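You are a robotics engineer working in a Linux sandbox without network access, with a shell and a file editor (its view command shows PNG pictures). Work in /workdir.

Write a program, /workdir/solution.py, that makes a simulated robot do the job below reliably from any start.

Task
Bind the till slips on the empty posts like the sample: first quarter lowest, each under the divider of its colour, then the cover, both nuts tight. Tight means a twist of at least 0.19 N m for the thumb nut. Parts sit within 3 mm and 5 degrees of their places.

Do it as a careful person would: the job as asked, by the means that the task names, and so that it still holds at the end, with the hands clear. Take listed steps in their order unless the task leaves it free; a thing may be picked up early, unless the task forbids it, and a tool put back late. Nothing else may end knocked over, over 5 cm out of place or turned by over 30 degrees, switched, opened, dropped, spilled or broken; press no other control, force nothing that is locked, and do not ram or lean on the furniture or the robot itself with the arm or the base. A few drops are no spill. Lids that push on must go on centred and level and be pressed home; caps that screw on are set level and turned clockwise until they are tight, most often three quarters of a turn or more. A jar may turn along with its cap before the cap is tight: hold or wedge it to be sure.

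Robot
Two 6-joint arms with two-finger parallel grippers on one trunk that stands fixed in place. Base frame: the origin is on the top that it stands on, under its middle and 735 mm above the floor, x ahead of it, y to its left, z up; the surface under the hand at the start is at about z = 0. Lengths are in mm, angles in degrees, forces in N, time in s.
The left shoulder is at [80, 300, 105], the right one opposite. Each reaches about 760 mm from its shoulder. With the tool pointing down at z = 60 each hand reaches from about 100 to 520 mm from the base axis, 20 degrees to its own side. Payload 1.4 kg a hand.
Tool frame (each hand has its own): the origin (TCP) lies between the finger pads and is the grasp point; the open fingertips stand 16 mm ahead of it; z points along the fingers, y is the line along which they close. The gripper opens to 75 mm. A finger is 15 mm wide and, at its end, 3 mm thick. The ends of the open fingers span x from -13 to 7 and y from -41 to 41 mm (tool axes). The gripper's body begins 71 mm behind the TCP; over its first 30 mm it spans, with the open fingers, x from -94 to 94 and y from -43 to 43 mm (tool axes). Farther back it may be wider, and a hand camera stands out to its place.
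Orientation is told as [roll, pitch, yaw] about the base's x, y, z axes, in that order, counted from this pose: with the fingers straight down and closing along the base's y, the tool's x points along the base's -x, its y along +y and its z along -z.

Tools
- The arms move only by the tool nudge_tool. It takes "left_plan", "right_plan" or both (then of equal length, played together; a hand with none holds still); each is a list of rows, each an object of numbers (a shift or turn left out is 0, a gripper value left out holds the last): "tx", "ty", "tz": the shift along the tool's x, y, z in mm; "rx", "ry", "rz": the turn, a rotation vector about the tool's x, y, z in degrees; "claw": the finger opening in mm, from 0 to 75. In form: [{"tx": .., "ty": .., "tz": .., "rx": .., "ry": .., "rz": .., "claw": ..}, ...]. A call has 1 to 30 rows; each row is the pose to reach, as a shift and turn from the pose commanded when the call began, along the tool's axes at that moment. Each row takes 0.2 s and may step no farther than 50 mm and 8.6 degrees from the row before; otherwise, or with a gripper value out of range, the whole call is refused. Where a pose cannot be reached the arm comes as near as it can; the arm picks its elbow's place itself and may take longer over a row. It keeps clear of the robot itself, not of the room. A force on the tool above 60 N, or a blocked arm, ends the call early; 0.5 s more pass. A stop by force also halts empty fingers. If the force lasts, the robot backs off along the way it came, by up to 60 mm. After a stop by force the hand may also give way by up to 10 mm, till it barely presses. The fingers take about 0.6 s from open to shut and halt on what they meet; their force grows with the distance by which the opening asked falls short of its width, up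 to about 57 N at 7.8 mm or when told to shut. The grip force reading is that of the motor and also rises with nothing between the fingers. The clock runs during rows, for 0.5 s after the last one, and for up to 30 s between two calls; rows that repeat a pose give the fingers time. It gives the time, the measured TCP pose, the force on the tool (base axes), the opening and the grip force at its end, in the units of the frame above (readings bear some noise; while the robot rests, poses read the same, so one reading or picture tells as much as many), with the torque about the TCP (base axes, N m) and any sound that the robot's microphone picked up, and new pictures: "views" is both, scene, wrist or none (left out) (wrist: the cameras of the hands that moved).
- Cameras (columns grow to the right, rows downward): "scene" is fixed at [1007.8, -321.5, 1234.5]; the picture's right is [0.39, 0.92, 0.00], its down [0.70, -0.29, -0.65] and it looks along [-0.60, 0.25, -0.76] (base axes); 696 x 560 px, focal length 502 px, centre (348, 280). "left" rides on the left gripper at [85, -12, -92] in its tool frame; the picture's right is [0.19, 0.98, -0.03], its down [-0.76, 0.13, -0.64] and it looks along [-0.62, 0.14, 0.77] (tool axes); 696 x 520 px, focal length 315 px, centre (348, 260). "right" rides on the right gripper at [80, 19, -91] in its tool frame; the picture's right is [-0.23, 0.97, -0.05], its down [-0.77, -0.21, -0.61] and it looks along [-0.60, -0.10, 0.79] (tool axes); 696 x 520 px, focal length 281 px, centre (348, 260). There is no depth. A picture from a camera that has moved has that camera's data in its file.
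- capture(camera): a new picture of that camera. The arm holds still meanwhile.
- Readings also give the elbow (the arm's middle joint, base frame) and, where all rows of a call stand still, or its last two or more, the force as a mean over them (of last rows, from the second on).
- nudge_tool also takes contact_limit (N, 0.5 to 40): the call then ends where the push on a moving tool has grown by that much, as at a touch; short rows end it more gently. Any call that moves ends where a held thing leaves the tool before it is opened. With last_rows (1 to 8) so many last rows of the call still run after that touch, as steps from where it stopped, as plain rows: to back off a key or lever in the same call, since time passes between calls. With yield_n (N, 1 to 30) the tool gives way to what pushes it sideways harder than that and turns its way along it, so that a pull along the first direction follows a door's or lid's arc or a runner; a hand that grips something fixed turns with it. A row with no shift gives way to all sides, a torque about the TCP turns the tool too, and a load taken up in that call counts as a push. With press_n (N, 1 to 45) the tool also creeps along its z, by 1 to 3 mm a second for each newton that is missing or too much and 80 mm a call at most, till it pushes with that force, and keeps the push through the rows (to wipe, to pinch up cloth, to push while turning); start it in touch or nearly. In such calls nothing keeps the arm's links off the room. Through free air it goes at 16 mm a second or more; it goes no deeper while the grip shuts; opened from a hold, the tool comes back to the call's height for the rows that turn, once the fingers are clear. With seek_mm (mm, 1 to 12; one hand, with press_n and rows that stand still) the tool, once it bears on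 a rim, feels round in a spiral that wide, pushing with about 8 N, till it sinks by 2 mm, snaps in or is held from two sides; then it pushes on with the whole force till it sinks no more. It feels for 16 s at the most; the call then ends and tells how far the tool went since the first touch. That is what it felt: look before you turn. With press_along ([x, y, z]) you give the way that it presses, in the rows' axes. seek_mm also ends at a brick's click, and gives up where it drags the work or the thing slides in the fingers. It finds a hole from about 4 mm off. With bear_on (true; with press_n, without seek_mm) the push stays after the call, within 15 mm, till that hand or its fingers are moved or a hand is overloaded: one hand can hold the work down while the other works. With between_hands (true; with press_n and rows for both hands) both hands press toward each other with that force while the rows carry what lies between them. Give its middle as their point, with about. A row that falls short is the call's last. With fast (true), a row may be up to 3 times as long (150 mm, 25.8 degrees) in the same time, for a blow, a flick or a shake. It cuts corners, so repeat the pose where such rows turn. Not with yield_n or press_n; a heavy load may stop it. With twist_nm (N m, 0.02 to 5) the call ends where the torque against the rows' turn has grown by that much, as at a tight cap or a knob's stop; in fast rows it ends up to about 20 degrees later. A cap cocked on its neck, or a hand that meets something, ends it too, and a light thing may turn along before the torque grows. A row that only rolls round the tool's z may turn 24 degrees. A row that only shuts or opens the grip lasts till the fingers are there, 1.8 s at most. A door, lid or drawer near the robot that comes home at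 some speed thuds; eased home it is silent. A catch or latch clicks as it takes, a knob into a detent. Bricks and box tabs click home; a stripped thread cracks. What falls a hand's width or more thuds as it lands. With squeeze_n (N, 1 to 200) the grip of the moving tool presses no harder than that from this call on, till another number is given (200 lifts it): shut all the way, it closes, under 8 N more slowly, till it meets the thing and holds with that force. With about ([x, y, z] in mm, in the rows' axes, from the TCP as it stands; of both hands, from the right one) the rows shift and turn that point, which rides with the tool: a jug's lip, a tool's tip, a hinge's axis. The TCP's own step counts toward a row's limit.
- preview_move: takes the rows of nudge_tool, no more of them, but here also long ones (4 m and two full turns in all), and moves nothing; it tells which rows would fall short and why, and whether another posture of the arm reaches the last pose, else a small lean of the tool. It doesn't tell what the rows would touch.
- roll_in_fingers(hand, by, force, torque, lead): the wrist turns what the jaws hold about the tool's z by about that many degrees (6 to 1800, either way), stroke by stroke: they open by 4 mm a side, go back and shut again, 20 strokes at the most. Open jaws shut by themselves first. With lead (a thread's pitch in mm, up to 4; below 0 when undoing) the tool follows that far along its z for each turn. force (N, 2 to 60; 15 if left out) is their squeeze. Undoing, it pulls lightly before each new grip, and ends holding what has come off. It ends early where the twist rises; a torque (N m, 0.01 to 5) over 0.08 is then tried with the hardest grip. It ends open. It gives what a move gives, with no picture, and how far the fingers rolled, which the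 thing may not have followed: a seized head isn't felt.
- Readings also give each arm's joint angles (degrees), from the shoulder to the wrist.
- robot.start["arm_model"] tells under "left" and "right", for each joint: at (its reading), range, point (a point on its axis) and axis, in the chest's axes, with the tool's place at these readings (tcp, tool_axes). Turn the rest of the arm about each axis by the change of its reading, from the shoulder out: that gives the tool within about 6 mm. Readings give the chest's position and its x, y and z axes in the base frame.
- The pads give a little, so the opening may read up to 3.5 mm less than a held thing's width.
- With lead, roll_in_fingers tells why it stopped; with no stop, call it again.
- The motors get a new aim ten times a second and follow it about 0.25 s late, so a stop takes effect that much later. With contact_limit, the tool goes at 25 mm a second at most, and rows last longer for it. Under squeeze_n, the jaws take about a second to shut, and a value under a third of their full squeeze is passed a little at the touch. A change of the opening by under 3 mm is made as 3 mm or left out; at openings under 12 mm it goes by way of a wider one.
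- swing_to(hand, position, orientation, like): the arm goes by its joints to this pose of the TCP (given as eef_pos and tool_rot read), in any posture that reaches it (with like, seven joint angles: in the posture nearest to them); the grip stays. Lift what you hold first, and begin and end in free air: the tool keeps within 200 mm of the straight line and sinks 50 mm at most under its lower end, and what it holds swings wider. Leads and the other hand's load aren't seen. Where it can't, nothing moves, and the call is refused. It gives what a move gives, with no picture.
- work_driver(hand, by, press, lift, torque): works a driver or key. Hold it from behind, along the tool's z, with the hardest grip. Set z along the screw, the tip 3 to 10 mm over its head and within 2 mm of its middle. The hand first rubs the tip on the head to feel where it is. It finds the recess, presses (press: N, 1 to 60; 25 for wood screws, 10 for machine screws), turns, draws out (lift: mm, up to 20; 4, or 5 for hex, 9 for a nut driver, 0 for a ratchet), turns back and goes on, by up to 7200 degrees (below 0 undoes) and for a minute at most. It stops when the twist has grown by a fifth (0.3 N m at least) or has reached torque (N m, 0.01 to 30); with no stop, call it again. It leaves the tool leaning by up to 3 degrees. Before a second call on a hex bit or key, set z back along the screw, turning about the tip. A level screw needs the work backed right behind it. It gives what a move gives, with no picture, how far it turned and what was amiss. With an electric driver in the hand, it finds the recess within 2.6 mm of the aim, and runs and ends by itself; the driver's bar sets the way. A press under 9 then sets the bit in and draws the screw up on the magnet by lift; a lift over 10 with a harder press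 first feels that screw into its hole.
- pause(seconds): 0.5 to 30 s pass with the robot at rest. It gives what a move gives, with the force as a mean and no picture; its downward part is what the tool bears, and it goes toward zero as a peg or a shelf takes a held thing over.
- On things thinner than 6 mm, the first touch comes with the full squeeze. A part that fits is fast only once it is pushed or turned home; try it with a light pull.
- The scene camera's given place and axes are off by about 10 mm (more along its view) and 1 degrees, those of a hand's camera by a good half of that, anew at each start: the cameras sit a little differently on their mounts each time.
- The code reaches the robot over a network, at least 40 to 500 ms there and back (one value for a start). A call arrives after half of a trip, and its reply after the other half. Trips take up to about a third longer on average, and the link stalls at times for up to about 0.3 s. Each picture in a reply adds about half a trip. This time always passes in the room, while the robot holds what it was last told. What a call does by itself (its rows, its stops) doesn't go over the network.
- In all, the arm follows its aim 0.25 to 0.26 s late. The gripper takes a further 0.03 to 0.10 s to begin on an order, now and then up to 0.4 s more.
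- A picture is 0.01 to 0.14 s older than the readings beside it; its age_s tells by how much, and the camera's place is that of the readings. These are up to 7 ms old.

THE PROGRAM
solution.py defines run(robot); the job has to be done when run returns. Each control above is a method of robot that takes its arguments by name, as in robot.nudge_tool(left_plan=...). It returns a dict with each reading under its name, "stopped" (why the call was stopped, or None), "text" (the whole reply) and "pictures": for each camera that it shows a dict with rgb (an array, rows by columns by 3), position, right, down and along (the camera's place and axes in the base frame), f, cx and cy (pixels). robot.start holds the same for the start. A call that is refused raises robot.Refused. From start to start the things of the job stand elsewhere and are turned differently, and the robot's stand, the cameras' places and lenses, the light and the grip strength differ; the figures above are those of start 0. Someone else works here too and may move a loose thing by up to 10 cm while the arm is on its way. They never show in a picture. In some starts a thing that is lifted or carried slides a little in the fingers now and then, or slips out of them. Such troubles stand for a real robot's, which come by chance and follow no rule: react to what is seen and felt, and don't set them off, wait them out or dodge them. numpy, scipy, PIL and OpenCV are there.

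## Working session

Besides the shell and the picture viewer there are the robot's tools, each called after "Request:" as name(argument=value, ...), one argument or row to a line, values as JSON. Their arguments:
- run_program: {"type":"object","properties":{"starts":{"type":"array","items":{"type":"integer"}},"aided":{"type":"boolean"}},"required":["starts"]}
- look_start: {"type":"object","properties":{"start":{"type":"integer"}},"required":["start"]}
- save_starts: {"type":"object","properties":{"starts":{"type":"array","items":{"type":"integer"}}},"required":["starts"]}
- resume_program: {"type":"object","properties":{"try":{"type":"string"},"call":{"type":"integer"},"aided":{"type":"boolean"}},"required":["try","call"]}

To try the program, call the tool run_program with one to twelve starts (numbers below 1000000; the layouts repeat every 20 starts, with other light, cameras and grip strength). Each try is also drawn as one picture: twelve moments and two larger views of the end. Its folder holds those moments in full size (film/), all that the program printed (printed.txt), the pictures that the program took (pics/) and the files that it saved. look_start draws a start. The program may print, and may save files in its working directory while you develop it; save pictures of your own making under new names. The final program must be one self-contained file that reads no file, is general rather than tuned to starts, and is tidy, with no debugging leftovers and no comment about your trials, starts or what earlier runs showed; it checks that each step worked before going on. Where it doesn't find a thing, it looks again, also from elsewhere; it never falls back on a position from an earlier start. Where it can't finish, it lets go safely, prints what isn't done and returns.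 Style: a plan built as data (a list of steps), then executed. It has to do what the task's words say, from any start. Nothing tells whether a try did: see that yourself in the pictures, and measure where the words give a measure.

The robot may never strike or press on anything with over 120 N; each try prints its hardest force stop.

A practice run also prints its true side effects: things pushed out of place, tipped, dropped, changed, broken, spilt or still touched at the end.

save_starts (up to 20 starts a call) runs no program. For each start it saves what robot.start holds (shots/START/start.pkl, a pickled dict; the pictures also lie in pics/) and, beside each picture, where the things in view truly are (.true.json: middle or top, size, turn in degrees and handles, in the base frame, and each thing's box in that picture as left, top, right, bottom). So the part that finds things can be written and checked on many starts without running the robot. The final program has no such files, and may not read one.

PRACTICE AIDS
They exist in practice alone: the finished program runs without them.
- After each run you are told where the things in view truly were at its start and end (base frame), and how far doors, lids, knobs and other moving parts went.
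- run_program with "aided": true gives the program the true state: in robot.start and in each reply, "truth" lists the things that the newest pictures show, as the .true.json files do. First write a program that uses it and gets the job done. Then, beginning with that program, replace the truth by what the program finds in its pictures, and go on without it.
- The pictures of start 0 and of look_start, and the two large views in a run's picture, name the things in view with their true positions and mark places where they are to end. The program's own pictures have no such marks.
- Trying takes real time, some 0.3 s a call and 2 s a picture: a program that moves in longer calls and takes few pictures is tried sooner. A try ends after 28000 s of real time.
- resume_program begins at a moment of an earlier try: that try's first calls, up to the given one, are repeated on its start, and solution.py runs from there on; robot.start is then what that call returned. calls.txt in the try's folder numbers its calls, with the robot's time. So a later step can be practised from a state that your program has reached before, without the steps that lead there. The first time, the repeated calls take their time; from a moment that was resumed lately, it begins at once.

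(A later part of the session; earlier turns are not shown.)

```bash
cd /workdir && cat src/30_arm.py
```

```text
# ---------------------------------------------------------------- the arms

ROW_KEYS = ("tx", "ty", "tz", "rx", "ry", "rz")
OPEN = 75.0
RAISED = np.array([0, 5, 75, 80, 90, 0.0])
PARKED = np.array([-45, -30, 100, 80, 90, 0.0])
SURVEY = np.array([[37, 3, 88, 83, 120, -98], [2, -13, 117, 73, 138, -109], [-21, 19, 74, 83, 123, -107],
                   [-10, 10, 96, 81, 131, -70], [6, -13, 98, 80, 76, 59], [-41, 12, 68, 84, 61, 109],
                   [-43, 13, 92, 79, 40, 103], [34, 9, 70, 81, 81, 105], [16, 32, 69, 81, 49, 84],
                   [10, 12, 89, 82, 38, 26.0]])
TREMBLE = np.outer(np.linspace(0.3, 0, 10) * (-1) ** np.arange(10), [1, 1, -1, -1, 1, 1])
LIFT_STEP = 5

# The hand as balls (x, y, z, radius) in the tool frame; a finger's y counts from its inner face.
FINGERTIP = 16.0
FINGER_BALLS = np.array([[4, 1.5, 14.5, 1.5], [-1, 1.5, 14.5, 1.5], [-5.5, 1.5, 14.5, 1.5], [3, 3, 8, 3], [-6.5, 3, 8, 3],
                         [1, 5, -2, 6], [-8, 5, -2, 6], [-1, 7, -14, 9], [-10, 7, -14, 9], [-4, 10, -30, 13],
                         [-16, 10, -30, 13], [-8, 14, -52, 18], [-34, 14, -54, 18]])
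BODY_BALLS = np.vstack([grid([-72, -42, -12], [-42, -14, 14, 42], [-86], [26]),
                        [[35, 0, -104, 28], [76, -12, -98, 28], [76, 12, -98, 28], [-44, 0, -130, 50]]])
LINK_RADIUS = 48.0


def balls_at(frames, balls):
    points = apply(frames, balls[:, :3])
    return np.concatenate([points, np.broadcast_to(balls[:, 3:], points.shape[:-1] + (1,))], -1)


class Arm:
    """One arm. Its poses are true ones: the calibrated errors are taken out of the readings."""

    def __init__(self, robot, hand):
        self.robot, self.hand = robot, hand
        self.errors, self.drift, self.joints = np.zeros(len(ERROR_SIZES)), 0.0, None
        self.load, self.grip = None, None                    # the part in the fingers, and the tool's pose on it
        self.read(robot.start)
        self.mount = inv(forward(hand, self.joints)) @ Shot.stated_pose(robot.start["pictures"][hand])
        self.lose_aim()

    def read(self, reply):
        axes = Rotation.from_euler("xyz", reply[self.hand + "_tool_rot"], degrees=True).as_matrix()
        joints = inverse(self.hand, pose(axes, reply[self.hand + "_eef_pos"]) @ TOOL_DOWN)
        if np.isnan(joints).any():
            raise Trouble(f"the {self.hand} arm is stretched out")
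        if self.joints is not None:
            self.drift = float(np.clip(self.drift + (joints[0] - self.joints[0]) / BASE_PLAY, -1, 1))
        self.joints, self.opening, self.reply = joints, reply[self.hand + "_grip_width"], reply
        if self.load:
            self.load.pose = self.tool @ inv(self.grip)
        return reply

    def lose_aim(self):
        """Rows count from the commanded pose. Where that is not known, the reading has to stand in for it."""
        self.aim, self.aim_unsure = forward(self.hand, self.joints), True

    @property
    def tool(self):
        return tool_pose(self.hand, self.errors, self.joints - BASE_PLAY * self.drift * (np.arange(6) == 0))

    @property
    def holding(self):
        return bool(self.load) and -6 < self.opening - self.load.size[1] < 2.5

    def joints_for(self, tool):
        """The joint readings at which the tool truly has this pose."""
        bent = inverse(self.hand, inv(arm_seat(self.hand, self.errors)) @ tool) - self.errors[:6]
        known = np.nan_to_num(bent)
        return bent - sag(known - sag(known))

    def balls(self, joints, opening):
        """The room that hand and links take up at these joint readings."""
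        hand = [(FINGER_BALLS + [0, opening / 2, 0, 0]) * [1, side, 1, 1] for side in (-1, 1)] + [BODY_BALLS]
        points = apply(arm_seat(self.hand, self.errors) @ MIRROR[self.hand], chain(joints + self.errors[:6])[1])
        links = np.stack([points[..., k, :] * (1 - share) + points[..., k + 1, :] * share for k, shares in
                          ((1, (0.6, 0.8, 1)), (2, (0.2, 0.4, 0.6, 0.8, 1)), (3, (1,))) for share in shares], -2)
        return np.concatenate([balls_at(tool_pose(self.hand, self.errors, joints), np.vstack(hand)),
                               np.insert(links, 3, LINK_RADIUS, -1)], -2)

    def column(self, joints):
        """Joint readings that lift the hand step by step: straight up while that can be reached, then by the shoulder."""
        heights, tool = np.arange(0, 205, LIFT_STEP), tool_pose(self.hand, self.errors, joints)
        straight = np.vstack([joints, self.joints_for(shift(z=heights[1:]) @ tool)])
        last = np.logical_and.accumulate(joint_room(straight[1:]) > 1).sum()
        path = straight[np.minimum(np.arange(len(heights)), last)]
        lever = max(norm((tool - arm_foot(self.hand))[:2, 3]), 200)
        path[:, 1] -= np.degrees(np.maximum(heights - heights[last], 0) / lever)
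        return path

    def play(self, path, claw=None, **options):
        """Plays joint readings as rows. Tells whether the robot stopped on the way."""
        aims, stopped = forward(self.hand, path), None
        while len(aims) and not stopped:
            sixes = six_of(inv(self.aim) @ aims[:30])
            rows = [dict(zip(ROW_KEYS, map(float, six)), **({} if claw is None else {"claw": float(claw)})) for six in sixes]
            reply = self.read(self.robot.nudge_tool(**{self.hand + "_plan": rows}, **options))
            stopped = reply["stopped"] or "out of reach" in reply["text"]
            self.aim, aims = aims[:30][-1], aims[30:]
            remark(self, len(rows))   #DEV
        if stopped:
            self.lose_aim()
        if self.load and not self.holding:
            raise Trouble(f"the {self.load.name} is not between the fingers")
        return stopped

    def follow(self, path, stride=35.0, **options):
        """Goes through joint readings in rows of at most that many mm."""
        path = np.vstack([np.linspace(first, second, int(norm(second - first)) + 2) for first, second in zip(path, path[1:])])
        tools = forward(self.hand, path)
        steps = six_of(inv(tools[:-1]) @ tools[1:])
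        rows = np.r_[0, np.cumsum(np.maximum(norm(steps[:, :3], axis=1) / stride, norm(steps[:, 3:], axis=1) / 7.5))]
        marks = np.linspace(0, rows[-1], int(rows[-1]) + 2)[1:]
        return self.play(np.stack([np.interp(marks, rows, angles) for angles in path.T], 1), **options)

    def line(self, goal, stride=15.0, **options):
        """Moves the tool straight from where it was last sent to a pose."""
        start = tool_pose(self.hand, self.errors, inverse(self.hand, self.aim))
        path = self.joints_for(start @ motion(six_of(inv(start) @ goal) * np.linspace(0, 1, 12)[:, None]))
        if joint_room(path).min() < -1:
            raise Trouble(f"the {self.hand} arm does not reach there")
        return self.follow(path, stride, **options)

    def rise(self, height):
        return self.follow(self.column(inverse(self.hand, self.aim))[:int(height / LIFT_STEP) + 1], 12)

    def lower(self, goal, stride=5.0, push=4.0):
        """Goes down to a pose and pushes a little where it falls short. Gives how far above it the tool stays."""
        stopped, beyond = self.line(goal, stride, contact_limit=14), 0.0
        while not stopped and beyond < push and (self.tool - goal)[2, 3] > 0.7:
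            beyond = min(beyond + (self.tool - goal)[2, 3], push)
            stopped = self.line(shift(z=-beyond) @ goal, 1.0)
        return (self.tool - goal)[2, 3]

    def settle(self):
        """Trembles, so that the joints' friction does not hold the arm off its aim."""
        goal = inverse(self.hand, self.aim)
        for _ in range(3):
            self.play(goal + TREMBLE)
            miss = six_of(inv(self.aim) @ forward(self.hand, self.joints))
            say("    settle", miss, self.aim_unsure)   #DEV
            if not self.aim_unsure and norm(miss[:3]) < 3 and norm(miss[3:]) < 0.8:
                return
            self.aim, self.aim_unsure = forward(self.hand, self.joints), False
            self.follow([self.joints, goal], 10)

    def claw(self, opening):
        self.play(inverse(self.hand, self.aim)[None], claw=opening)

    def take(self, part):
        self.claw(0)
        self.load, self.grip, part.held = part, inv(part.pose) @ self.tool, True
        if not self.holding:
            raise Trouble(f"the fingers did not close on the {part.name}")

    def let_go(self, opening=OPEN):
        if self.load:
            self.load.held = False
        self.load = self.grip = None
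        self.claw(opening)

    def shot(self):
        self.play([inverse(self.hand, self.aim)] * 2, views="wrist")
        return Shot(self.hand, self.reply["pictures"][self.hand], self.mount, self.opening, self.drift, self.errors)
```

```bash
cd /workdir && cat src/60_job.py
```

```text
# ---------------------------------------------------------------- the job

TRIES = 5
SNUG, TIGHT, TIGHT_ENOUGH = 0.15, 0.3, 0.22                  # N m; the last is for pads that slip before TIGHT is reached
PECKS = np.array([[0, 0], [0, 0], [1, 0], [-1, 0], [0, 1], [0, -1.0]])      # where a hole is felt for, round the aim


class Job:
    def __init__(self, robot):
        self.robot, self.arms, self.desk = robot, [Arm(robot, hand) for hand in HANDS], Desk()
        self.planner, self.views = Planner(self.desk, self.arms), []

    # ------------------------------------------------------------ moving and looking

    def travel(self, arm, goal):
        """Takes an arm to joint readings, with the other one out of the way."""
        for mover in sorted(self.arms, key=lambda other: other is arm):
            target = goal if mover is arm else PARKED
            if joint_room(target) < 0:
                raise Trouble(f"the {mover.hand} arm does not reach there")
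            if np.abs(mover.joints - target).max() > 1.5:
                mover.follow(self.planner.route(mover, target), 25 if mover.load else 35)
            if np.abs(mover.joints - target).max() > 4:
                mover.lose_aim()
                raise Trouble(f"the {mover.hand} arm did not get where it was sent")

    def hover(self, arm, tool, height):
        joints = arm.joints_for(tool)
        if joint_room(joints) < 0:
            raise Trouble(f"the {arm.hand} arm does not reach there")
        self.travel(arm, arm.column(joints)[round(height / LIFT_STEP)])

    def look(self, arm):
        """Takes a picture. What the hand holds is measured in it and then masked."""
        shot, part = arm.shot(), arm.load
        shot.neutral = self.desk.neutral[arm.hand]
        if part:
            freedom = (3, 2, 0.5, 2, 2, 0.01, 0.01) if part.kind == "nut" else (8, 3, 4, 5, 8, 4, 0.01)
            match = fit(part, part.pose, [shot], [], freedom, (5, 3, 2, 1.5, 1) if part.kind == "nut" else (10, 7, 5, 3, 2, 1.5, 1))
            note("held", part, match, [shot], self.desk)   #DEV
            if not match.firm(part):
                raise Trouble(f"the {part.name} is not seen in the hand")
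            arm.grip, part.pose = inv(match.pose) @ shot.tool, match.pose
            shot.clear &= ~shot.cover([apply(part.pose, grid(*part.box.T))], 5)
        return shot

    def look_from(self, arm, joints):
        self.travel(arm, joints)
        return self.look(arm)

    def survey(self):
        """Photographs the desk from all sides, calibrates the arms on these pictures and finds the parts."""
        for arm in self.arms:
            arm.settle()
            arm.follow([arm.joints, RAISED, PARKED])
        for arm in self.arms:
            for joints in SURVEY:
                arm.follow([arm.joints, joints])
                self.views.append((arm, joints, arm.shot()))
            arm.follow([arm.joints, PARKED])
        shots = [shot for _, _, shot in self.views]
        errors = calibrate(shots)
        self.desk.identify(shots)
        change = self.desk.level()
        self.desk.map_ground()
        for arm in self.arms:
            arm.errors = reseated(arm.hand, errors[arm.hand], change)

    def search(self, part):
        """Looks for a part round its last known place, and then all over the desk."""
        near, shots = best_shots([shot for _, _, shot in self.views], part.pose, (110, 110), 6), []
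        for wanted in (True, False):
            for arm, joints, old in self.views:
                if (old in near) == wanted:
                    shots.append(self.look_from(arm, joints))
            if self.desk.find_again(part, shots):
                return
        raise Trouble(f"the {part.name} is nowhere to be seen")

    # ------------------------------------------------------------ taking and putting down

    def shove(self, part):
        arm, start, end = self.planner.shove(part)
        self.hover(arm, start, 30)
        arm.claw(0)
        arm.settle()
        short = arm.lower(start)
        note("shove", part, arm, short, start)   #DEV
        arm.line(end, 5)
        arm.rise(40)
        arm.claw(OPEN)
        self.search(part)

    def pick(self, part, aside=False):
        """Makes sure of where the part lies, grips it and lifts it. Gives the arm that holds it."""
        for _ in range(TRIES):
            for other in self.desk.lying_on(part):
                self.put_down(self.pick(other, aside=True))
            leg, expected = self.planner.leg(part, aside), part.pose
            if not leg:
                self.shove(part)
                continue
            arm = leg.arm
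            note("leg", part, leg)   #DEV
            self.hover(arm, part.pose @ leg.grip, 40)
            arm.claw(wide_of(part))
            if not self.desk.confirm(part, [self.look(arm)]):
                self.search(part)
            elif norm((part.pose - expected)[:3, 3]) < 6:
                break
        else:
            raise Trouble(f"the {part.name} is not where it seems to be")
        tool, extra = part.pose @ leg.grip, 3.0 * (part.size[2] < 6)
        arm.follow(arm.column(arm.joints_for(tool))[8:2:-1], 10)
        arm.settle()
        short = arm.lower(shift(z=-extra) @ tool)
        note("down", part, arm, short, tool)   #DEV
        if short > extra + 0.75 * BITES[part.kind]:
            raise Trouble(f"the fingers do not get down beside the {part.name}")
        arm.take(part)
        arm.rise(40)
        self.look(arm)
        return arm

    def put_down(self, arm):
        """Lays the held part on the resting place from which it is best taken to its goal."""
        part = arm.load
        leg = self.planner.leg(part, aside=True)
        if not leg:
            raise Trouble(f"there is no room to lay the {part.name} down")
        place = leg.place
        self.hover(arm, place @ arm.grip, 20)
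        short = arm.lower(place @ arm.grip, push=3.0)
        note("put", part, arm, short, place @ arm.grip)   #DEV
        arm.let_go(wide_of(part))
        part.pose = shift(z=(place - part.pose)[2, 3]) @ upright(part.pose)
        arm.rise(40)

    def fetch(self, part):
        """Gets the part into a grip in which it can be set on its goal, changing hands where needed."""
        for _ in range(TRIES):
            arm = self.pick(part)
            leg = self.planner.leg(part)
            if leg and leg.last:
                return arm, inv(self.desk.back.pose) @ leg.place
            self.put_down(arm)
        raise Trouble(f"no hand gets the {part.name} to the posts")

    # ------------------------------------------------------------ the posts

    def sight_file(self, arm, goal):
        """Holds the part beside the posts, so that one picture shows both it and the file."""
        top, (ahead, aside) = self.desk.top(), (-20, 40) if arm.load.kind == "nut" else (20, 72)
        for _ in range(3):
            tool = self.desk.back.pose @ goal @ arm.grip
            tools = shift(*apply(turn(z=yaw_of(tool)), grid([ahead], [-aside, aside], [-goal[2, 3]])).T) @ tool
            shots = [self.look_from(arm, joints) for joints in self.planner.viewpoints(arm, tools)]
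            if self.desk.confirm(top, shots):
                return
            self.search(top)
        raise Trouble("the file is not where it seems to be")

    def find_posts(self, arm, goal, depth=8.0):
        """Lowers the held part on the tips till they enter it. The goal counts from the back."""
        part = arm.load
        touching = shift(z=POST_HEIGHT * part.scale + part.size[2] - goal[2, 3]) @ goal
        for spread in (1.0, 1.5, 2.2):
            self.sight_file(arm, goal)
            tool, errors = self.desk.back.pose @ touching @ arm.grip, []
            self.hover(arm, tool, 15)
            for peck in spread * PECKS:
                aim = shift(*(peck - np.sum(errors, 0) / (len(errors) + 0.3))) @ tool
                arm.line(shift(z=5) @ aim, 4)
                arm.settle()
                errors.append((arm.tool - aim)[:2, 3])
                over = six_of(inv(tool) @ arm.tool)   #DEV
                short = arm.lower(shift(z=-depth) @ aim, 1.2, push=0.0)
                note("peck", part, arm, short, tool, over)   #DEV
                if short < depth - 2.5:
                    return aim @ inv(arm.grip) @ inv(touching) @ goal
            arm.rise(20)
        raise Trouble(f"the {part.name} does not go on the posts")

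    def bind(self, part):
        """Threads a part on the posts and takes it down as far as it goes."""
        desk, loose = self.desk, THREAD * (part.kind == "nut")
        arm, goal = self.fetch(part)
        seat = self.find_posts(arm, goal)
        short = arm.lower(shift(z=max(loose, 1)) @ seat @ arm.grip, 3.0)
        note("seat", part, arm, short, seat @ arm.grip)   #DEV
        arm.let_go(wide_of(part))
        arm.rise(40)
        part.pose, part.threaded = desk.seats(part)[0], True
        desk.stack.append(part)
        shots = [self.look(arm)]
        if not desk.confirm(desk.top(), shots) or loose and desk.gap_under(part, shots) > 2 * THREAD:
            desk.stack.remove(part)
            part.threaded = False
            raise Trouble(f"the {part.name} does not sit on the file")

    def twist(self, arm, nut, path, press, limit):
        """Grips a nut, turns it through joint readings and lets go. Gives the angle and whether the twist rose to the limit."""
        arm.take(nut)
        arm.follow([path[0], pressing(path[0], press)], 10)
        start = arm.tool
        arm.play(pressing(path[1:], press), twist_nm=limit)
        angle, stopped = norm(six_of(inv(start) @ arm.tool)[3:]), bool(arm.reply["stopped"])
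        say("    stroke", press, limit, round(angle), stopped, arm.reply[arm.hand + "_ft_torque"], arm.reply[arm.hand + "_ft_force"], (arm.tool - self.desk.seats(nut)[0])[:3, 3], arm.opening, "call", G["calls"])   #DEV
        if not stopped:
            arm.follow([pressing(path[-1], press), path[-1]], 15)
        arm.let_go(wide_of(nut) + 6)
        nut.pose = self.desk.seats(nut)[0]
        return angle, stopped

    def run_down(self, nut):
        """Turns a nut in long strokes till it begins to bear on the cover."""
        arm, grips = self.planner.stroke(nut)
        self.sight_nut(arm, nut, grips[:1])
        path = self.approach_nut(arm, nut, grips[::4])
        for _ in range(int(10 * 180 / len(grips))):
            if self.twist(arm, nut, path, PRESSES[0], SNUG)[1]:
                break
            arm.play(path[-2::-1])
        if self.sight_nut(arm, nut, grips[[len(grips) // 2, 0]]) > THREAD / 2:
            raise Trouble(f"the {nut.name} has not come down to the cover")

    def tighten(self, nut):
        """Turns a nut slowly till the twist ends a stroke at its very start. Presses harder if the file turns along."""
        press = PRESSES[1]
        for stroke in range(20):
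            arm, grips = self.planner.stroke(nut)
            before = self.desk.back.pose
            path = self.approach_nut(arm, nut, grips[:23])
            angle, stopped = self.twist(arm, nut, path, press, TIGHT if stroke < 12 else TIGHT_ENOUGH)
            self.sight_nut(arm, nut, grips[:1])
            spun = abs(yaw_of(inv(before) @ self.desk.back.pose))
            if stopped and angle - spun < 12:
                return
            if spun > 4:
                press = PRESSES[2]
        raise Trouble(f"the {nut.name} does not get tight")

    def approach_nut(self, arm, nut, grips):
        """Takes the open hand down to the first of these grips. Gives the joint readings of them all."""
        tools = self.desk.seats(nut)[0] @ grips
        self.hover(arm, tools[0], 20)
        arm.settle()
        arm.follow(arm.column(arm.joints_for(tools[0]))[4::-1], 6)
        return arm.joints_for(tools)

    def sight_nut(self, arm, nut, grips):
        """Makes sure from above these grips that the nut is on its post. Gives how high it stands above the cover."""
        for _ in range(3):
            shots = []
            for grip in grips:
                self.hover(arm, self.desk.seats(nut)[0] @ grip, 40)
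                shots.append(self.look(arm))
            if self.desk.confirm(self.desk.cover, shots):
                break
            self.search(self.desk.cover)
        gap = self.desk.gap_under(nut, shots)
        if np.isinf(gap):
            raise Trouble(f"the {nut.name} is not seen on its post")
        return gap

    # ------------------------------------------------------------ ending a step

    def recover(self):
        """After a mishap: lays down what is still held, frees the hands and looks for what has been lost."""
        for arm in self.arms:
            part = arm.load
            if arm.holding and part not in self.desk.stack:
                self.put_down(arm)
            elif part:
                arm.let_go(wide_of(part))
                self.search(self.desk.top() if part in self.desk.stack else part)

    def withdraw(self):
        for arm in self.arms:
            self.travel(arm, PARKED)


@dataclass
class Step:
    title: str
    action: callable
    parts: tuple = ()


def make_plan(job):
    desk = job.desk
    plates = [plate for quarter in zip(desk.bundles, desk.dividers) for plate in quarter] + [desk.cover]
    plan = [Step("find the parts", job.survey)]
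    plan += [Step(f"bind the {plate.name}", job.bind, (plate,)) for plate in plates]
    for nut in desk.nuts:
        plan += [Step(f"set the {nut.name} on its post", job.bind, (nut,)),
                 Step(f"run the {nut.name} down", job.run_down, (nut,)),
                 Step(f"tighten the {nut.name}", job.tighten, (nut,))]
    return plan + [Step("take the hands clear", job.withdraw)]


def carry_out(job, step):
    """Tries a step till it works. Tells whether it did."""
    for _ in range(TRIES):
        try:
            job.recover()
            step.action(*step.parts)
            return True
        except (Trouble, job.robot.Refused) as trouble:
            print(f"{step.title}: {trouble}")
    return False


def run(robot):
    job = Job(robot)
    plan = make_plan(job)
    for done, step in enumerate(plan):
        if not carry_out(job, step):
            carry_out(job, plan[-1])
            print("not done:", "; ".join(left.title for left in plan[done:-1]))
            return
    print("done: the slips are bound and both nuts are tight")
```

```bash
cd /workdir && cat src/40_vision.py
```

```text
# ---------------------------------------------------------------- the parts and how they are recognised

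# Tints as (log red/green, log blue/green) with the desk pad as neutral, and how widely they scatter.
TINTS = {"yellow": (0.03, -0.65, 0.03), "green": (-0.5, -0.45, 0.03), "blue": (-0.42, 0.42, 0.03),
         "pink": (0.17, 0.04, 0.04), "red": (0.63, -0.02, 0.04), "brown": (0.3, -0.6, 0.06),
         "pale": (-0.06, -0.04, 0.07), "cream": (0.0, -0.28, 0.04), "pad": (0.0, 0.0, 0.06)}
SLIP_TINTS = {"yellow": (0.0, -0.25), "green": (-0.10, -0.15), "blue": (-0.09, 0.05), "pink": (0.10, 0.01)}
SIZES = {"bundle": (148, 58, 9), "divider": (148, 58, 3), "cover": (151.7, 57.7, 3), "back": (155.5, 63.4, 5.1),
         "sample": (151.7, 57.7, 58.2), "nut": (22, 22, 13)}
LEANS = {"bundle": 4, "divider": 8, "cover": 8, "back": 0.01, "sample": 0.01, "nut": 1}      # how far they may tilt
HOLES = np.array([[-40, 18, 0], [40, 18, 0.0]])
HOLE_RADIUS, NUT_HOLE_RADIUS, POST_RADIUS = 3.4, 2.7, 2.5
POST_HEIGHT = 62.0                                           # above the back's top face
THREAD = 5.0                                                 # how far a nut has to be screwed down
TAB, TAB_PITCH = np.array([13.0, 13.5]), 14.5
LABEL, LABEL_MIDDLE = np.array([100.3, 30.3]), (0, -10, 0.7)


@dataclass(eq=False)
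class Part:
    """A thing of the job. Its pose is the middle of its top face, x along the print and y toward the holes."""
    name: str
    kind: str
    colour: str
    tab: float = None
    scale: float = 1.0
    pose: np.ndarray = None
    tint: np.ndarray = None
    held: bool = False
    threaded: bool = False

    @property
    def size(self):
        return np.array(SIZES[self.kind]) * self.scale

    @property
    def box(self):
        length, width, thickness = self.size
        tab = 0 if self.tab is None else TAB[0] * self.scale
        return np.array([[-length / 2, -width / 2, -thickness], [length / 2 + tab, width / 2, 0]])

    def outline(self):
        """Short pieces of the top face's edges: middle (3), outward normal (3) and length, which is 0 at holes."""
        half = np.array(SIZES[self.kind][:2]) / 2
        if self.kind == "nut":
            return np.vstack([circle([0, 0, 0], half[0], 1, 20), circle([0, 0, 0], NUT_HOLE_RADIUS, -1, 8)])
        pieces = rectangle((0, 0, 0), half, 1)
        if self.tab is not None:
            pieces = [piece for piece in pieces if piece[3] < 1 or abs(piece[1] - self.tab) > TAB[1] / 2]
            pieces += [piece for piece in rectangle((half[0] + TAB[0] / 2, self.tab, 0), TAB / 2, 1) if piece[4]]
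        if self.kind in ("cover", "sample"):
            pieces += rectangle(LABEL_MIDDLE, LABEL / 2, -1)
        if self.kind in ("bundle", "divider", "cover") and not self.threaded:
            pieces += [circle(hole, HOLE_RADIUS, -1, 10) for hole in HOLES]
        return np.vstack(pieces)


def rectangle(middle, half, outward):
    pieces = []
    for normal in np.array([[1, 0], [0, 1], [-1, 0], [0, -1]]):
        length = 2 * abs(half @ normal[::-1]) - 4
        count = int(length / 9)
        for along in ((np.arange(count) + 0.5) / count - 0.5) * length:
            pieces.append([*(middle + np.r_[half * normal + along * normal[::-1], 0]), *(outward * normal), 0, length / count])
    return pieces


def circle(middle, radius, outward, count):
    ways = rotation(grid([0], [0], np.arange(count) * 360 / count))[:, :, 0]
    return np.c_[middle + radius * ways, outward * ways, np.full(count, 2.0 * (outward > 0))]


def tint(rgb):
    logs = np.log(np.asarray(rgb, np.float32) + 2)
    return logs[..., [0, 2]] - logs[..., 1:2]


def tint_gap(tints, wanted, spread):
    """Squared distance between tints, lenient about how strong they are."""
    strength = norm(wanted)
    way = wanted / strength if strength else np.array([1.0, 0])
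    along, across = (tints - wanted) @ way, (tints - wanted) @ (way[::-1] * [1, -1])
    return (along / (spread + 0.25 * strength)) ** 2 + (across / (spread + 0.1 * strength)) ** 2


def colour_shares(rgb, shot, palette):
    """For each pixel, how likely it is to be of each colour of the palette."""
    dusk = np.clip(0.55 * np.percentile(shot.rgb[::8, ::8].max(-1), 95), 100, 140)
    tints, bright = tint(rgb) - shot.neutral, np.clip((rgb.max(-1) - dusk) / 40 + 0.5, 0.001, 0.999)
    shades = dict.fromkeys(("pale", "pink", "cream", "table"), bright)
    shades.update(pad=1 - bright, red=np.clip((0.8 * dusk - rgb[..., 1]) / 40 + 0.5, 0.001, 1))
    odds = []
    for name, (*wanted, spread) in palette.items():
        odds.append(shades.get(name, 1) * (1 + tint_gap(tints, np.array(wanted), spread) / 8) ** -5
                    / (spread + 0.25 * norm(wanted)) / (spread + 0.1 * norm(wanted)))
    return np.stack(odds, -1) / np.sum(odds, 0)[..., None]


def pixel_values(image, pixels):
    flat = pixels.reshape(len(pixels), -1, 2).astype(np.float32)
    return cv2.remap(image, flat, None, cv2.INTER_CUBIC, borderMode=cv2.BORDER_REPLICATE).reshape(
        pixels.shape[:-1] + (3,)).astype(float)


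def behind(eye, points, solids):
    """Which points are hidden from the eye by solids, each given as a pose and a box."""
    hidden = np.zeros(len(points), bool)
    for frame, box in solids:
        start, ends = apply(inv(frame), [eye]), apply(inv(frame), points)
        cuts = (box[:, None] + np.array([[[-2, -2, 0]], [[2, 2, 0]]]) - start) / (ends - start + 1e-9)
        enter, leave = cuts.min(0).max(1), cuts.max(0).min(1)
        hidden |= (enter < leave) & (leave > 0) & (enter < 1 - 2.5 / norm(ends - start, axis=1))
    return hidden


def in_view(shot, points, solids):
    return shot.shows(shot.project(points)) & ~behind(shot.camera[:3, 3], points, solids)


def face_values(shot, frame, spots, solids):
    """Colours at those spots of a face that the shot shows."""
    points = apply(frame, spots)
    return pixel_values(shot.rgb, shot.project(points))[in_view(shot, points, solids)]


def face_colour(part, frame, shot, solids):
    pieces = part.outline()
    values = face_values(shot, frame, (pieces[:, :3] - 3 * pieces[:, 3:6]) * part.scale, solids)
    if len(values) < 8:
        return None
    likeness = (1 + tint_gap(tint(values) - shot.neutral, part.tint, 0.12) / 4) ** -3
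    if part.colour != "red":
        likeness *= np.minimum(values.max(1) / 170, 1) ** 3
    return np.median(values[likeness >= 0.5 * np.percentile(likeness, 80)], 0)


def edge_offsets(shot, points, normals, spans, colour, gloss, reach):
    """Looks across pieces of an outline for the edge of a face. Gives pixel normals, offsets and how clear they are."""
    middles = shot.project(points)
    along = shot.project(points + unit(spans)) - middles
    across = unit(along)[:, ::-1] * [1, -1]
    zoom = np.sum((shot.project(points + normals) - middles) * across, 1)
    across, limit = across * np.sign(zoom)[:, None], np.clip(np.abs(zoom) * reach, 1.5, 30)[:, None]
    offsets = np.arange(-limit.max() - 6, limit.max() + 2, 0.5)
    rows = np.linspace(-0.5, 0.5, 5)[:, None, None] * (along * norm(spans, axis=1, keepdims=True))[:, None, None]
    profile = pixel_values(shot.rgb, middles[:, None, None] + rows + offsets[:, None] * across[:, None, None]).mean(1)
    light = colour.max() / 2.2 * (profile / colour.max()) ** 2.2
    change = norm(ndimage.gaussian_filter1d(light, 1.3, axis=1, order=1), axis=2)
    strength = change ** 2 / (change ** 2 + (0.8 + norm(colour) / 110) ** 2)
    inside = np.roll(profile, 4, 1)
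    unlike = tint_gap(tint(inside) - shot.neutral, tint(colour) - shot.neutral, 0.07)
    unlike += (np.log(norm(inside + 1, axis=2) / norm(colour)) / 0.3) ** 2
    earlier = np.roll(ndimage.maximum_filter1d(change, 5, axis=1), 7, 1)
    before, after = np.roll(change, 1, 1), np.roll(change, -1, 1)
    clearness = strength / (1 + unlike / 4 / gloss ** 2) ** 2 / (1 + (2.5 * earlier / np.minimum(change + 0.1, 20)) ** 2)
    clearness *= (change >= before) & (change > after) & (np.abs(offsets) <= limit)
    best = np.arange(len(points)), np.argmax(clearness / (1 + (offsets / limit) ** 2), 1)
    fine = 0.25 * (before - after)[best] / np.minimum((before + after - 2 * change)[best], -1e-6)
    return across, offsets[best[1]] + np.clip(fine, -0.3, 0.3), clearness[best], np.abs(zoom)


@dataclass
class Match:
    """A part's outline fitted to pictures."""
    pose: np.ndarray
    scale: float
    tint: np.ndarray
    seen: np.ndarray                                         # for each piece of the outline: in how many shots
    found: np.ndarray                                        # and in how many of them an edge lies there

    def share(self, pieces=np.s_[:]):
        return self.found[pieces].sum() / max(self.seen[pieces].sum(), 1)

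    def firm(self, part):
        """Whether edges were found both along the part and across it."""
        if part.kind == "nut":
            return self.found.sum() > 5 and self.share() > 0.42 and self.suits(part)
        sides = np.abs(part.outline()[:, 4]) > 0.7
        return all(self.found[pieces].sum() > 2 and self.share(pieces) > 0.4 for pieces in (sides, ~sides))

    def suits(self, part):
        if part.colour == "red":
            return self.tint[0] > 0.37
        if part.kind == "nut":
            return self.tint[0] > -0.1 and self.tint.sum() < 0.15
        return tint_gap(self.tint, part.tint, 0.07 if part.kind == "divider" else 0.15) < 6

    @property
    def score(self):
        return np.mean((1.5 * self.found - 0.5 * self.seen) / np.maximum(self.seen, 1))


def fit(part, frame, shots, solids, freedom, reaches):
    """Moves the part's outline onto its edges in the shots. Freedom: the likely shift, turn and growth in percent."""
    pieces, values, small = part.outline(), np.zeros(7), 1e-3
    spans = np.cross([0, 0, 1], pieces[:, 3:6]) * np.maximum(pieces[:, 6:], 1)

    def placed(trial):
        return apply(frame @ motion(trial[:6]), pieces[:, :3] * part.scale * (1 + trial[6] / 100))

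    for reach in reaches:
        now = frame @ motion(values[:6])
        trials = np.array([placed(values + step) for step in np.vstack([np.zeros(7), small * np.eye(7)])])
        normals, table, tints = pieces[:, 3:6] @ now[:3, :3].T, [np.zeros((0, 11))], [(*part.tint, 1e-6)]
        for shot in shots:
            colour, seen = face_colour(part, now, shot, solids), np.flatnonzero(in_view(shot, trials[0], solids))
            if colour is not None and len(seen):
                across, *measures = edge_offsets(shot, trials[0, seen], normals[seen], spans[seen] @ now[:3, :3].T, colour,
                                                 3 if part.kind == "nut" else 1, np.where(pieces[seen, 6] > 0, reach, min(reach, 3)))
                pixels = shot.project(trials[:, seen])
                tints.append((*(tint(colour) - shot.neutral), len(seen) * (0.1 if colour.max() > 250 else 1)))
                table.append(np.column_stack([np.sum((pixels[1:] - pixels[0]) * across, 2).T / small, *measures, seen]))
        slopes, (offsets, clearness, zoom, numbers) = np.vstack(table)[:, :7], np.vstack(table)[:, 7:].T
        step, stiffness = np.zeros(7), np.array(freedom, float) ** -2
        for slack in (1, 0.5, 0.25, 0.15, 0.15):
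            tolerance = np.maximum(zoom * reach * slack, 0.4)
            weights = clearness / tolerance ** 2 / (1 + ((offsets - slopes @ step) / tolerance) ** 2 / 3) ** 2
            step = np.linalg.solve(slopes.T @ (slopes * weights[:, None]) + np.diag(stiffness),
                                   slopes.T @ (weights * offsets) - stiffness * values)
        values += step
    found = (np.abs(offsets - slopes @ step) < np.maximum(0.8, 0.4 * zoom)) & (clearness > 0.15)
    counts = [np.bincount(numbers.astype(int), weights, len(pieces)) for weights in (None, found)]
    fit.last = numbers, (offsets - slopes @ step) / zoom, clearness, zoom   #DEV
    mean_tint = np.average(np.array(tints)[:, :2], 0, np.array(tints)[:, 2])
    return Match(frame @ motion(values[:6]), part.scale * (1 + values[6] / 100), mean_tint, *counts)


def directions(layers, softness):
    """Where a picture has edges: the cosine and sine of twice their angle, fading for faint ones."""
    down, right = (cv2.Sobel(np.float32(layers), -1, k, 1 - k).reshape(*layers.shape[:2], -1) / 8 for k in (0, 1))
    return np.stack([np.sum(down ** 2 - right ** 2, 2), np.sum(2 * down * right, 2)]) / (
        np.sum(down ** 2 + right ** 2, 2) + softness ** 2)


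def marks(image):
    """Splits a top view at 1 mm a pixel into its plain colours and its print, holes and edges."""
    smooth = cv2.GaussianBlur(image, (0, 0), 0.7)
    plain = cv2.morphologyEx(smooth, cv2.MORPH_CLOSE, disc(2))
    ink = cv2.blur(np.float32((image[..., 1] < 0.85 * plain[..., 1]) & (plain[..., 1] > 120)), (25, 25))
    level = np.float32(smooth.max(2))
    holes = 1 - cv2.blur(level, (4, 4)) / (cv2.erode(level, disc(6) - np.pad(disc(5), 1)) + 1)
    return plain, np.stack([np.minimum(ink / 0.03, 1), cv2.dilate(np.clip(4 * holes - 0.6, 0, 1), disc(4)),
                            *directions(smooth, 8)], -1)


class TopView:
    """The desk seen from above, as shares of a palette's colours and as marks."""
    STEP = 2.0

    def __init__(self, shots, palette, area, height, solids):
        self.corner, self.height = np.array(area[0], float), height
        names, shape = [*palette, "print", "holes", "cosine", "sine"], ((area[1] - area[0]) / self.STEP).astype(int)
        sums, total = np.zeros((*shape, len(names)), np.float32), np.full(shape, 1e-9, np.float32)
        for shot in shots:
            mask = shot.clear & ~shot.cover([apply(frame, grid(*box.T)) for frame, box in solids], 1)
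            image, quality = shot.top_view(shift(z=height), self.corner, self.STEP / 2, 2 * shape, mask)
            seen = quality[::2, ::2] > 0.15
            plain, signs, quality = (layer[::2, ::2][seen] for layer in (*marks(image), quality))
            weights = quality ** 5 * np.where(plain.max(-1) > 252, 0.3, 1)
            sums[seen] += np.c_[colour_shares(plain, shot, palette), signs] * weights[:, None]
            total[seen] += weights
        self.layers = dict(zip(names, np.moveaxis(sums / total[..., None], -1, 0)))

    def of(self, *names):
        return sum(self.layers[name] for name in names)

    def cells(self, points):
        return (points[..., :2] - self.corner) / self.STEP

    def at(self, layer, points):
        return ndimage.map_coordinates(layer, np.moveaxis(self.cells(points), -1, 0), order=1)

    def evidence(self, part):
        """What speaks for the part at each cell, and what against; parts that may lie on it do neither."""
        ink = self.of("print")
        if part.kind == "bundle":
            return self.of("pale", "pink") * (1 + ink) / 2 + self.of("cream", "table") * ink, self.of("pad", "brown")
        if part.kind == "nut":
            return self.of("brown") + 0.7 * self.of("yellow"), 1 - self.of("brown", "yellow")
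        return self.of(part.colour) * (1 - 0.5 * ink * (part.colour == "pink")), self.of("pad", "table", "cream", "brown")

    def candidates(self, part):
        """The poses at which the part's shape fits its colour, the best first."""
        own, against = self.evidence(part)
        half = part.size[:2] / 2
        span = np.arange(-int(norm(half) / self.STEP) - 6, int(norm(half) / self.STEP) + 7) * self.STEP
        yaws, scores = [0] if part.kind == "nut" else np.arange(0, 180, 5), []
        for yaw in yaws:
            local = apply(turn(z=-yaw), grid(span, span, [0]))[:, :2].reshape(len(span), -1, 2)
            out = norm(local, axis=2) - half[0] if part.kind == "nut" else (np.abs(local) - half).max(2)
            body, rim = out < 0, np.abs(out) < 4
            terms = [(own - against, body / body.sum()), (own, (np.abs(out - 7) < 5) / -body.sum()),
                     *zip((self.of("cosine"), self.of("sine")), directions(out, 0.1) * rim * 2 / rim.sum())]
            holes = np.round(apply(turn(z=yaw), HOLES * part.scale * (part.kind != "nut"))[:, :2] / self.STEP).astype(int)
            pierced = np.max([sum(np.roll(self.of("holes"), way * hole, (0, 1)) for hole in holes) for way in (-1, 1)], 0)
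            plain, *shaped = (cv2.filter2D(layer, -1, np.float32(kernel), borderType=cv2.BORDER_CONSTANT)
                              for layer, kernel in terms)
            scores.append(np.clip(4 * plain, 0, 1) * (plain + sum(shaped) + 0.25 * pierced))
        best, turns = np.max(scores, 0), np.argmax(scores, 0)
        while best.max() > 0:
            cell = np.unravel_index(best.argmax(), best.shape)
            frame = shift(*(self.corner + np.array(cell) * self.STEP), self.height) @ turn(z=yaws[turns[cell]])
            corners = (apply(frame, grid(*part.box.T))[:, :2] - self.corner)[:, ::-1] / self.STEP
            cv2.fillConvexPoly(best, cv2.convexHull(np.round(corners).astype(np.int32)), 0)
            yield frame


def best_shots(shots, frame, half, count=5):
    """The shots that look most steeply on a place."""
    spots = apply(frame, grid([-half[0], 0, half[0]], [-half[1], half[1]], [0]))
    worth = [np.mean(shot.shows(shot.project(spots)) * unit(shot.camera[:3, 3] - spots)[:, 2] ** 3) for shot in shots]
    return [shots[k] for k in np.argsort(worth)[::-1][:count] if worth[k] > 0.25 * max(worth)]


def label_contrast(part, frame, shots, solids):
    """How much lighter than the red around the holes a board is where the label or the lettering belongs."""
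    ratios = []
    for shot in shots:
        label, plain = (face_values(shot, frame, grid(np.arange(-45, 46, 2), rows, [0]) * part.scale, solids)
                        for rows in (np.arange(-20, -3, 2), np.arange(10, 25, 2)))
        if min(len(label), len(plain)) > 40:
            ratios.append(np.mean(label[:, 1] > 2 * np.percentile(plain[:, 1], 30)))
    return np.median(ratios) if ratios else 0.0


def locate(part, start, shots, solids, growth=0.01):
    """Fits the part to the shots from a rough pose that may be the wrong way round."""
    views, lean = best_shots(shots, start, part.size / 2), LEANS[part.kind]
    reaches = (5, 3, 2, 1) if part.kind == "nut" else (10, 7, 5, 3)
    rough = fit(part, start, views, solids, (15, 15, 10, lean, lean, 8, growth), reaches).pose
    ways = [fit(part, rough @ turn(z=flip), views, solids, (4, 4, 4, lean / 2, lean / 2, 3, growth), reaches[1:] + (1.5, 1))
            for flip in (0, 180)]
    if part.kind == "back":
        return max(ways, key=lambda match: label_contrast(part, match.pose, views, solids))
    return max(ways, key=lambda match: match.score)
```

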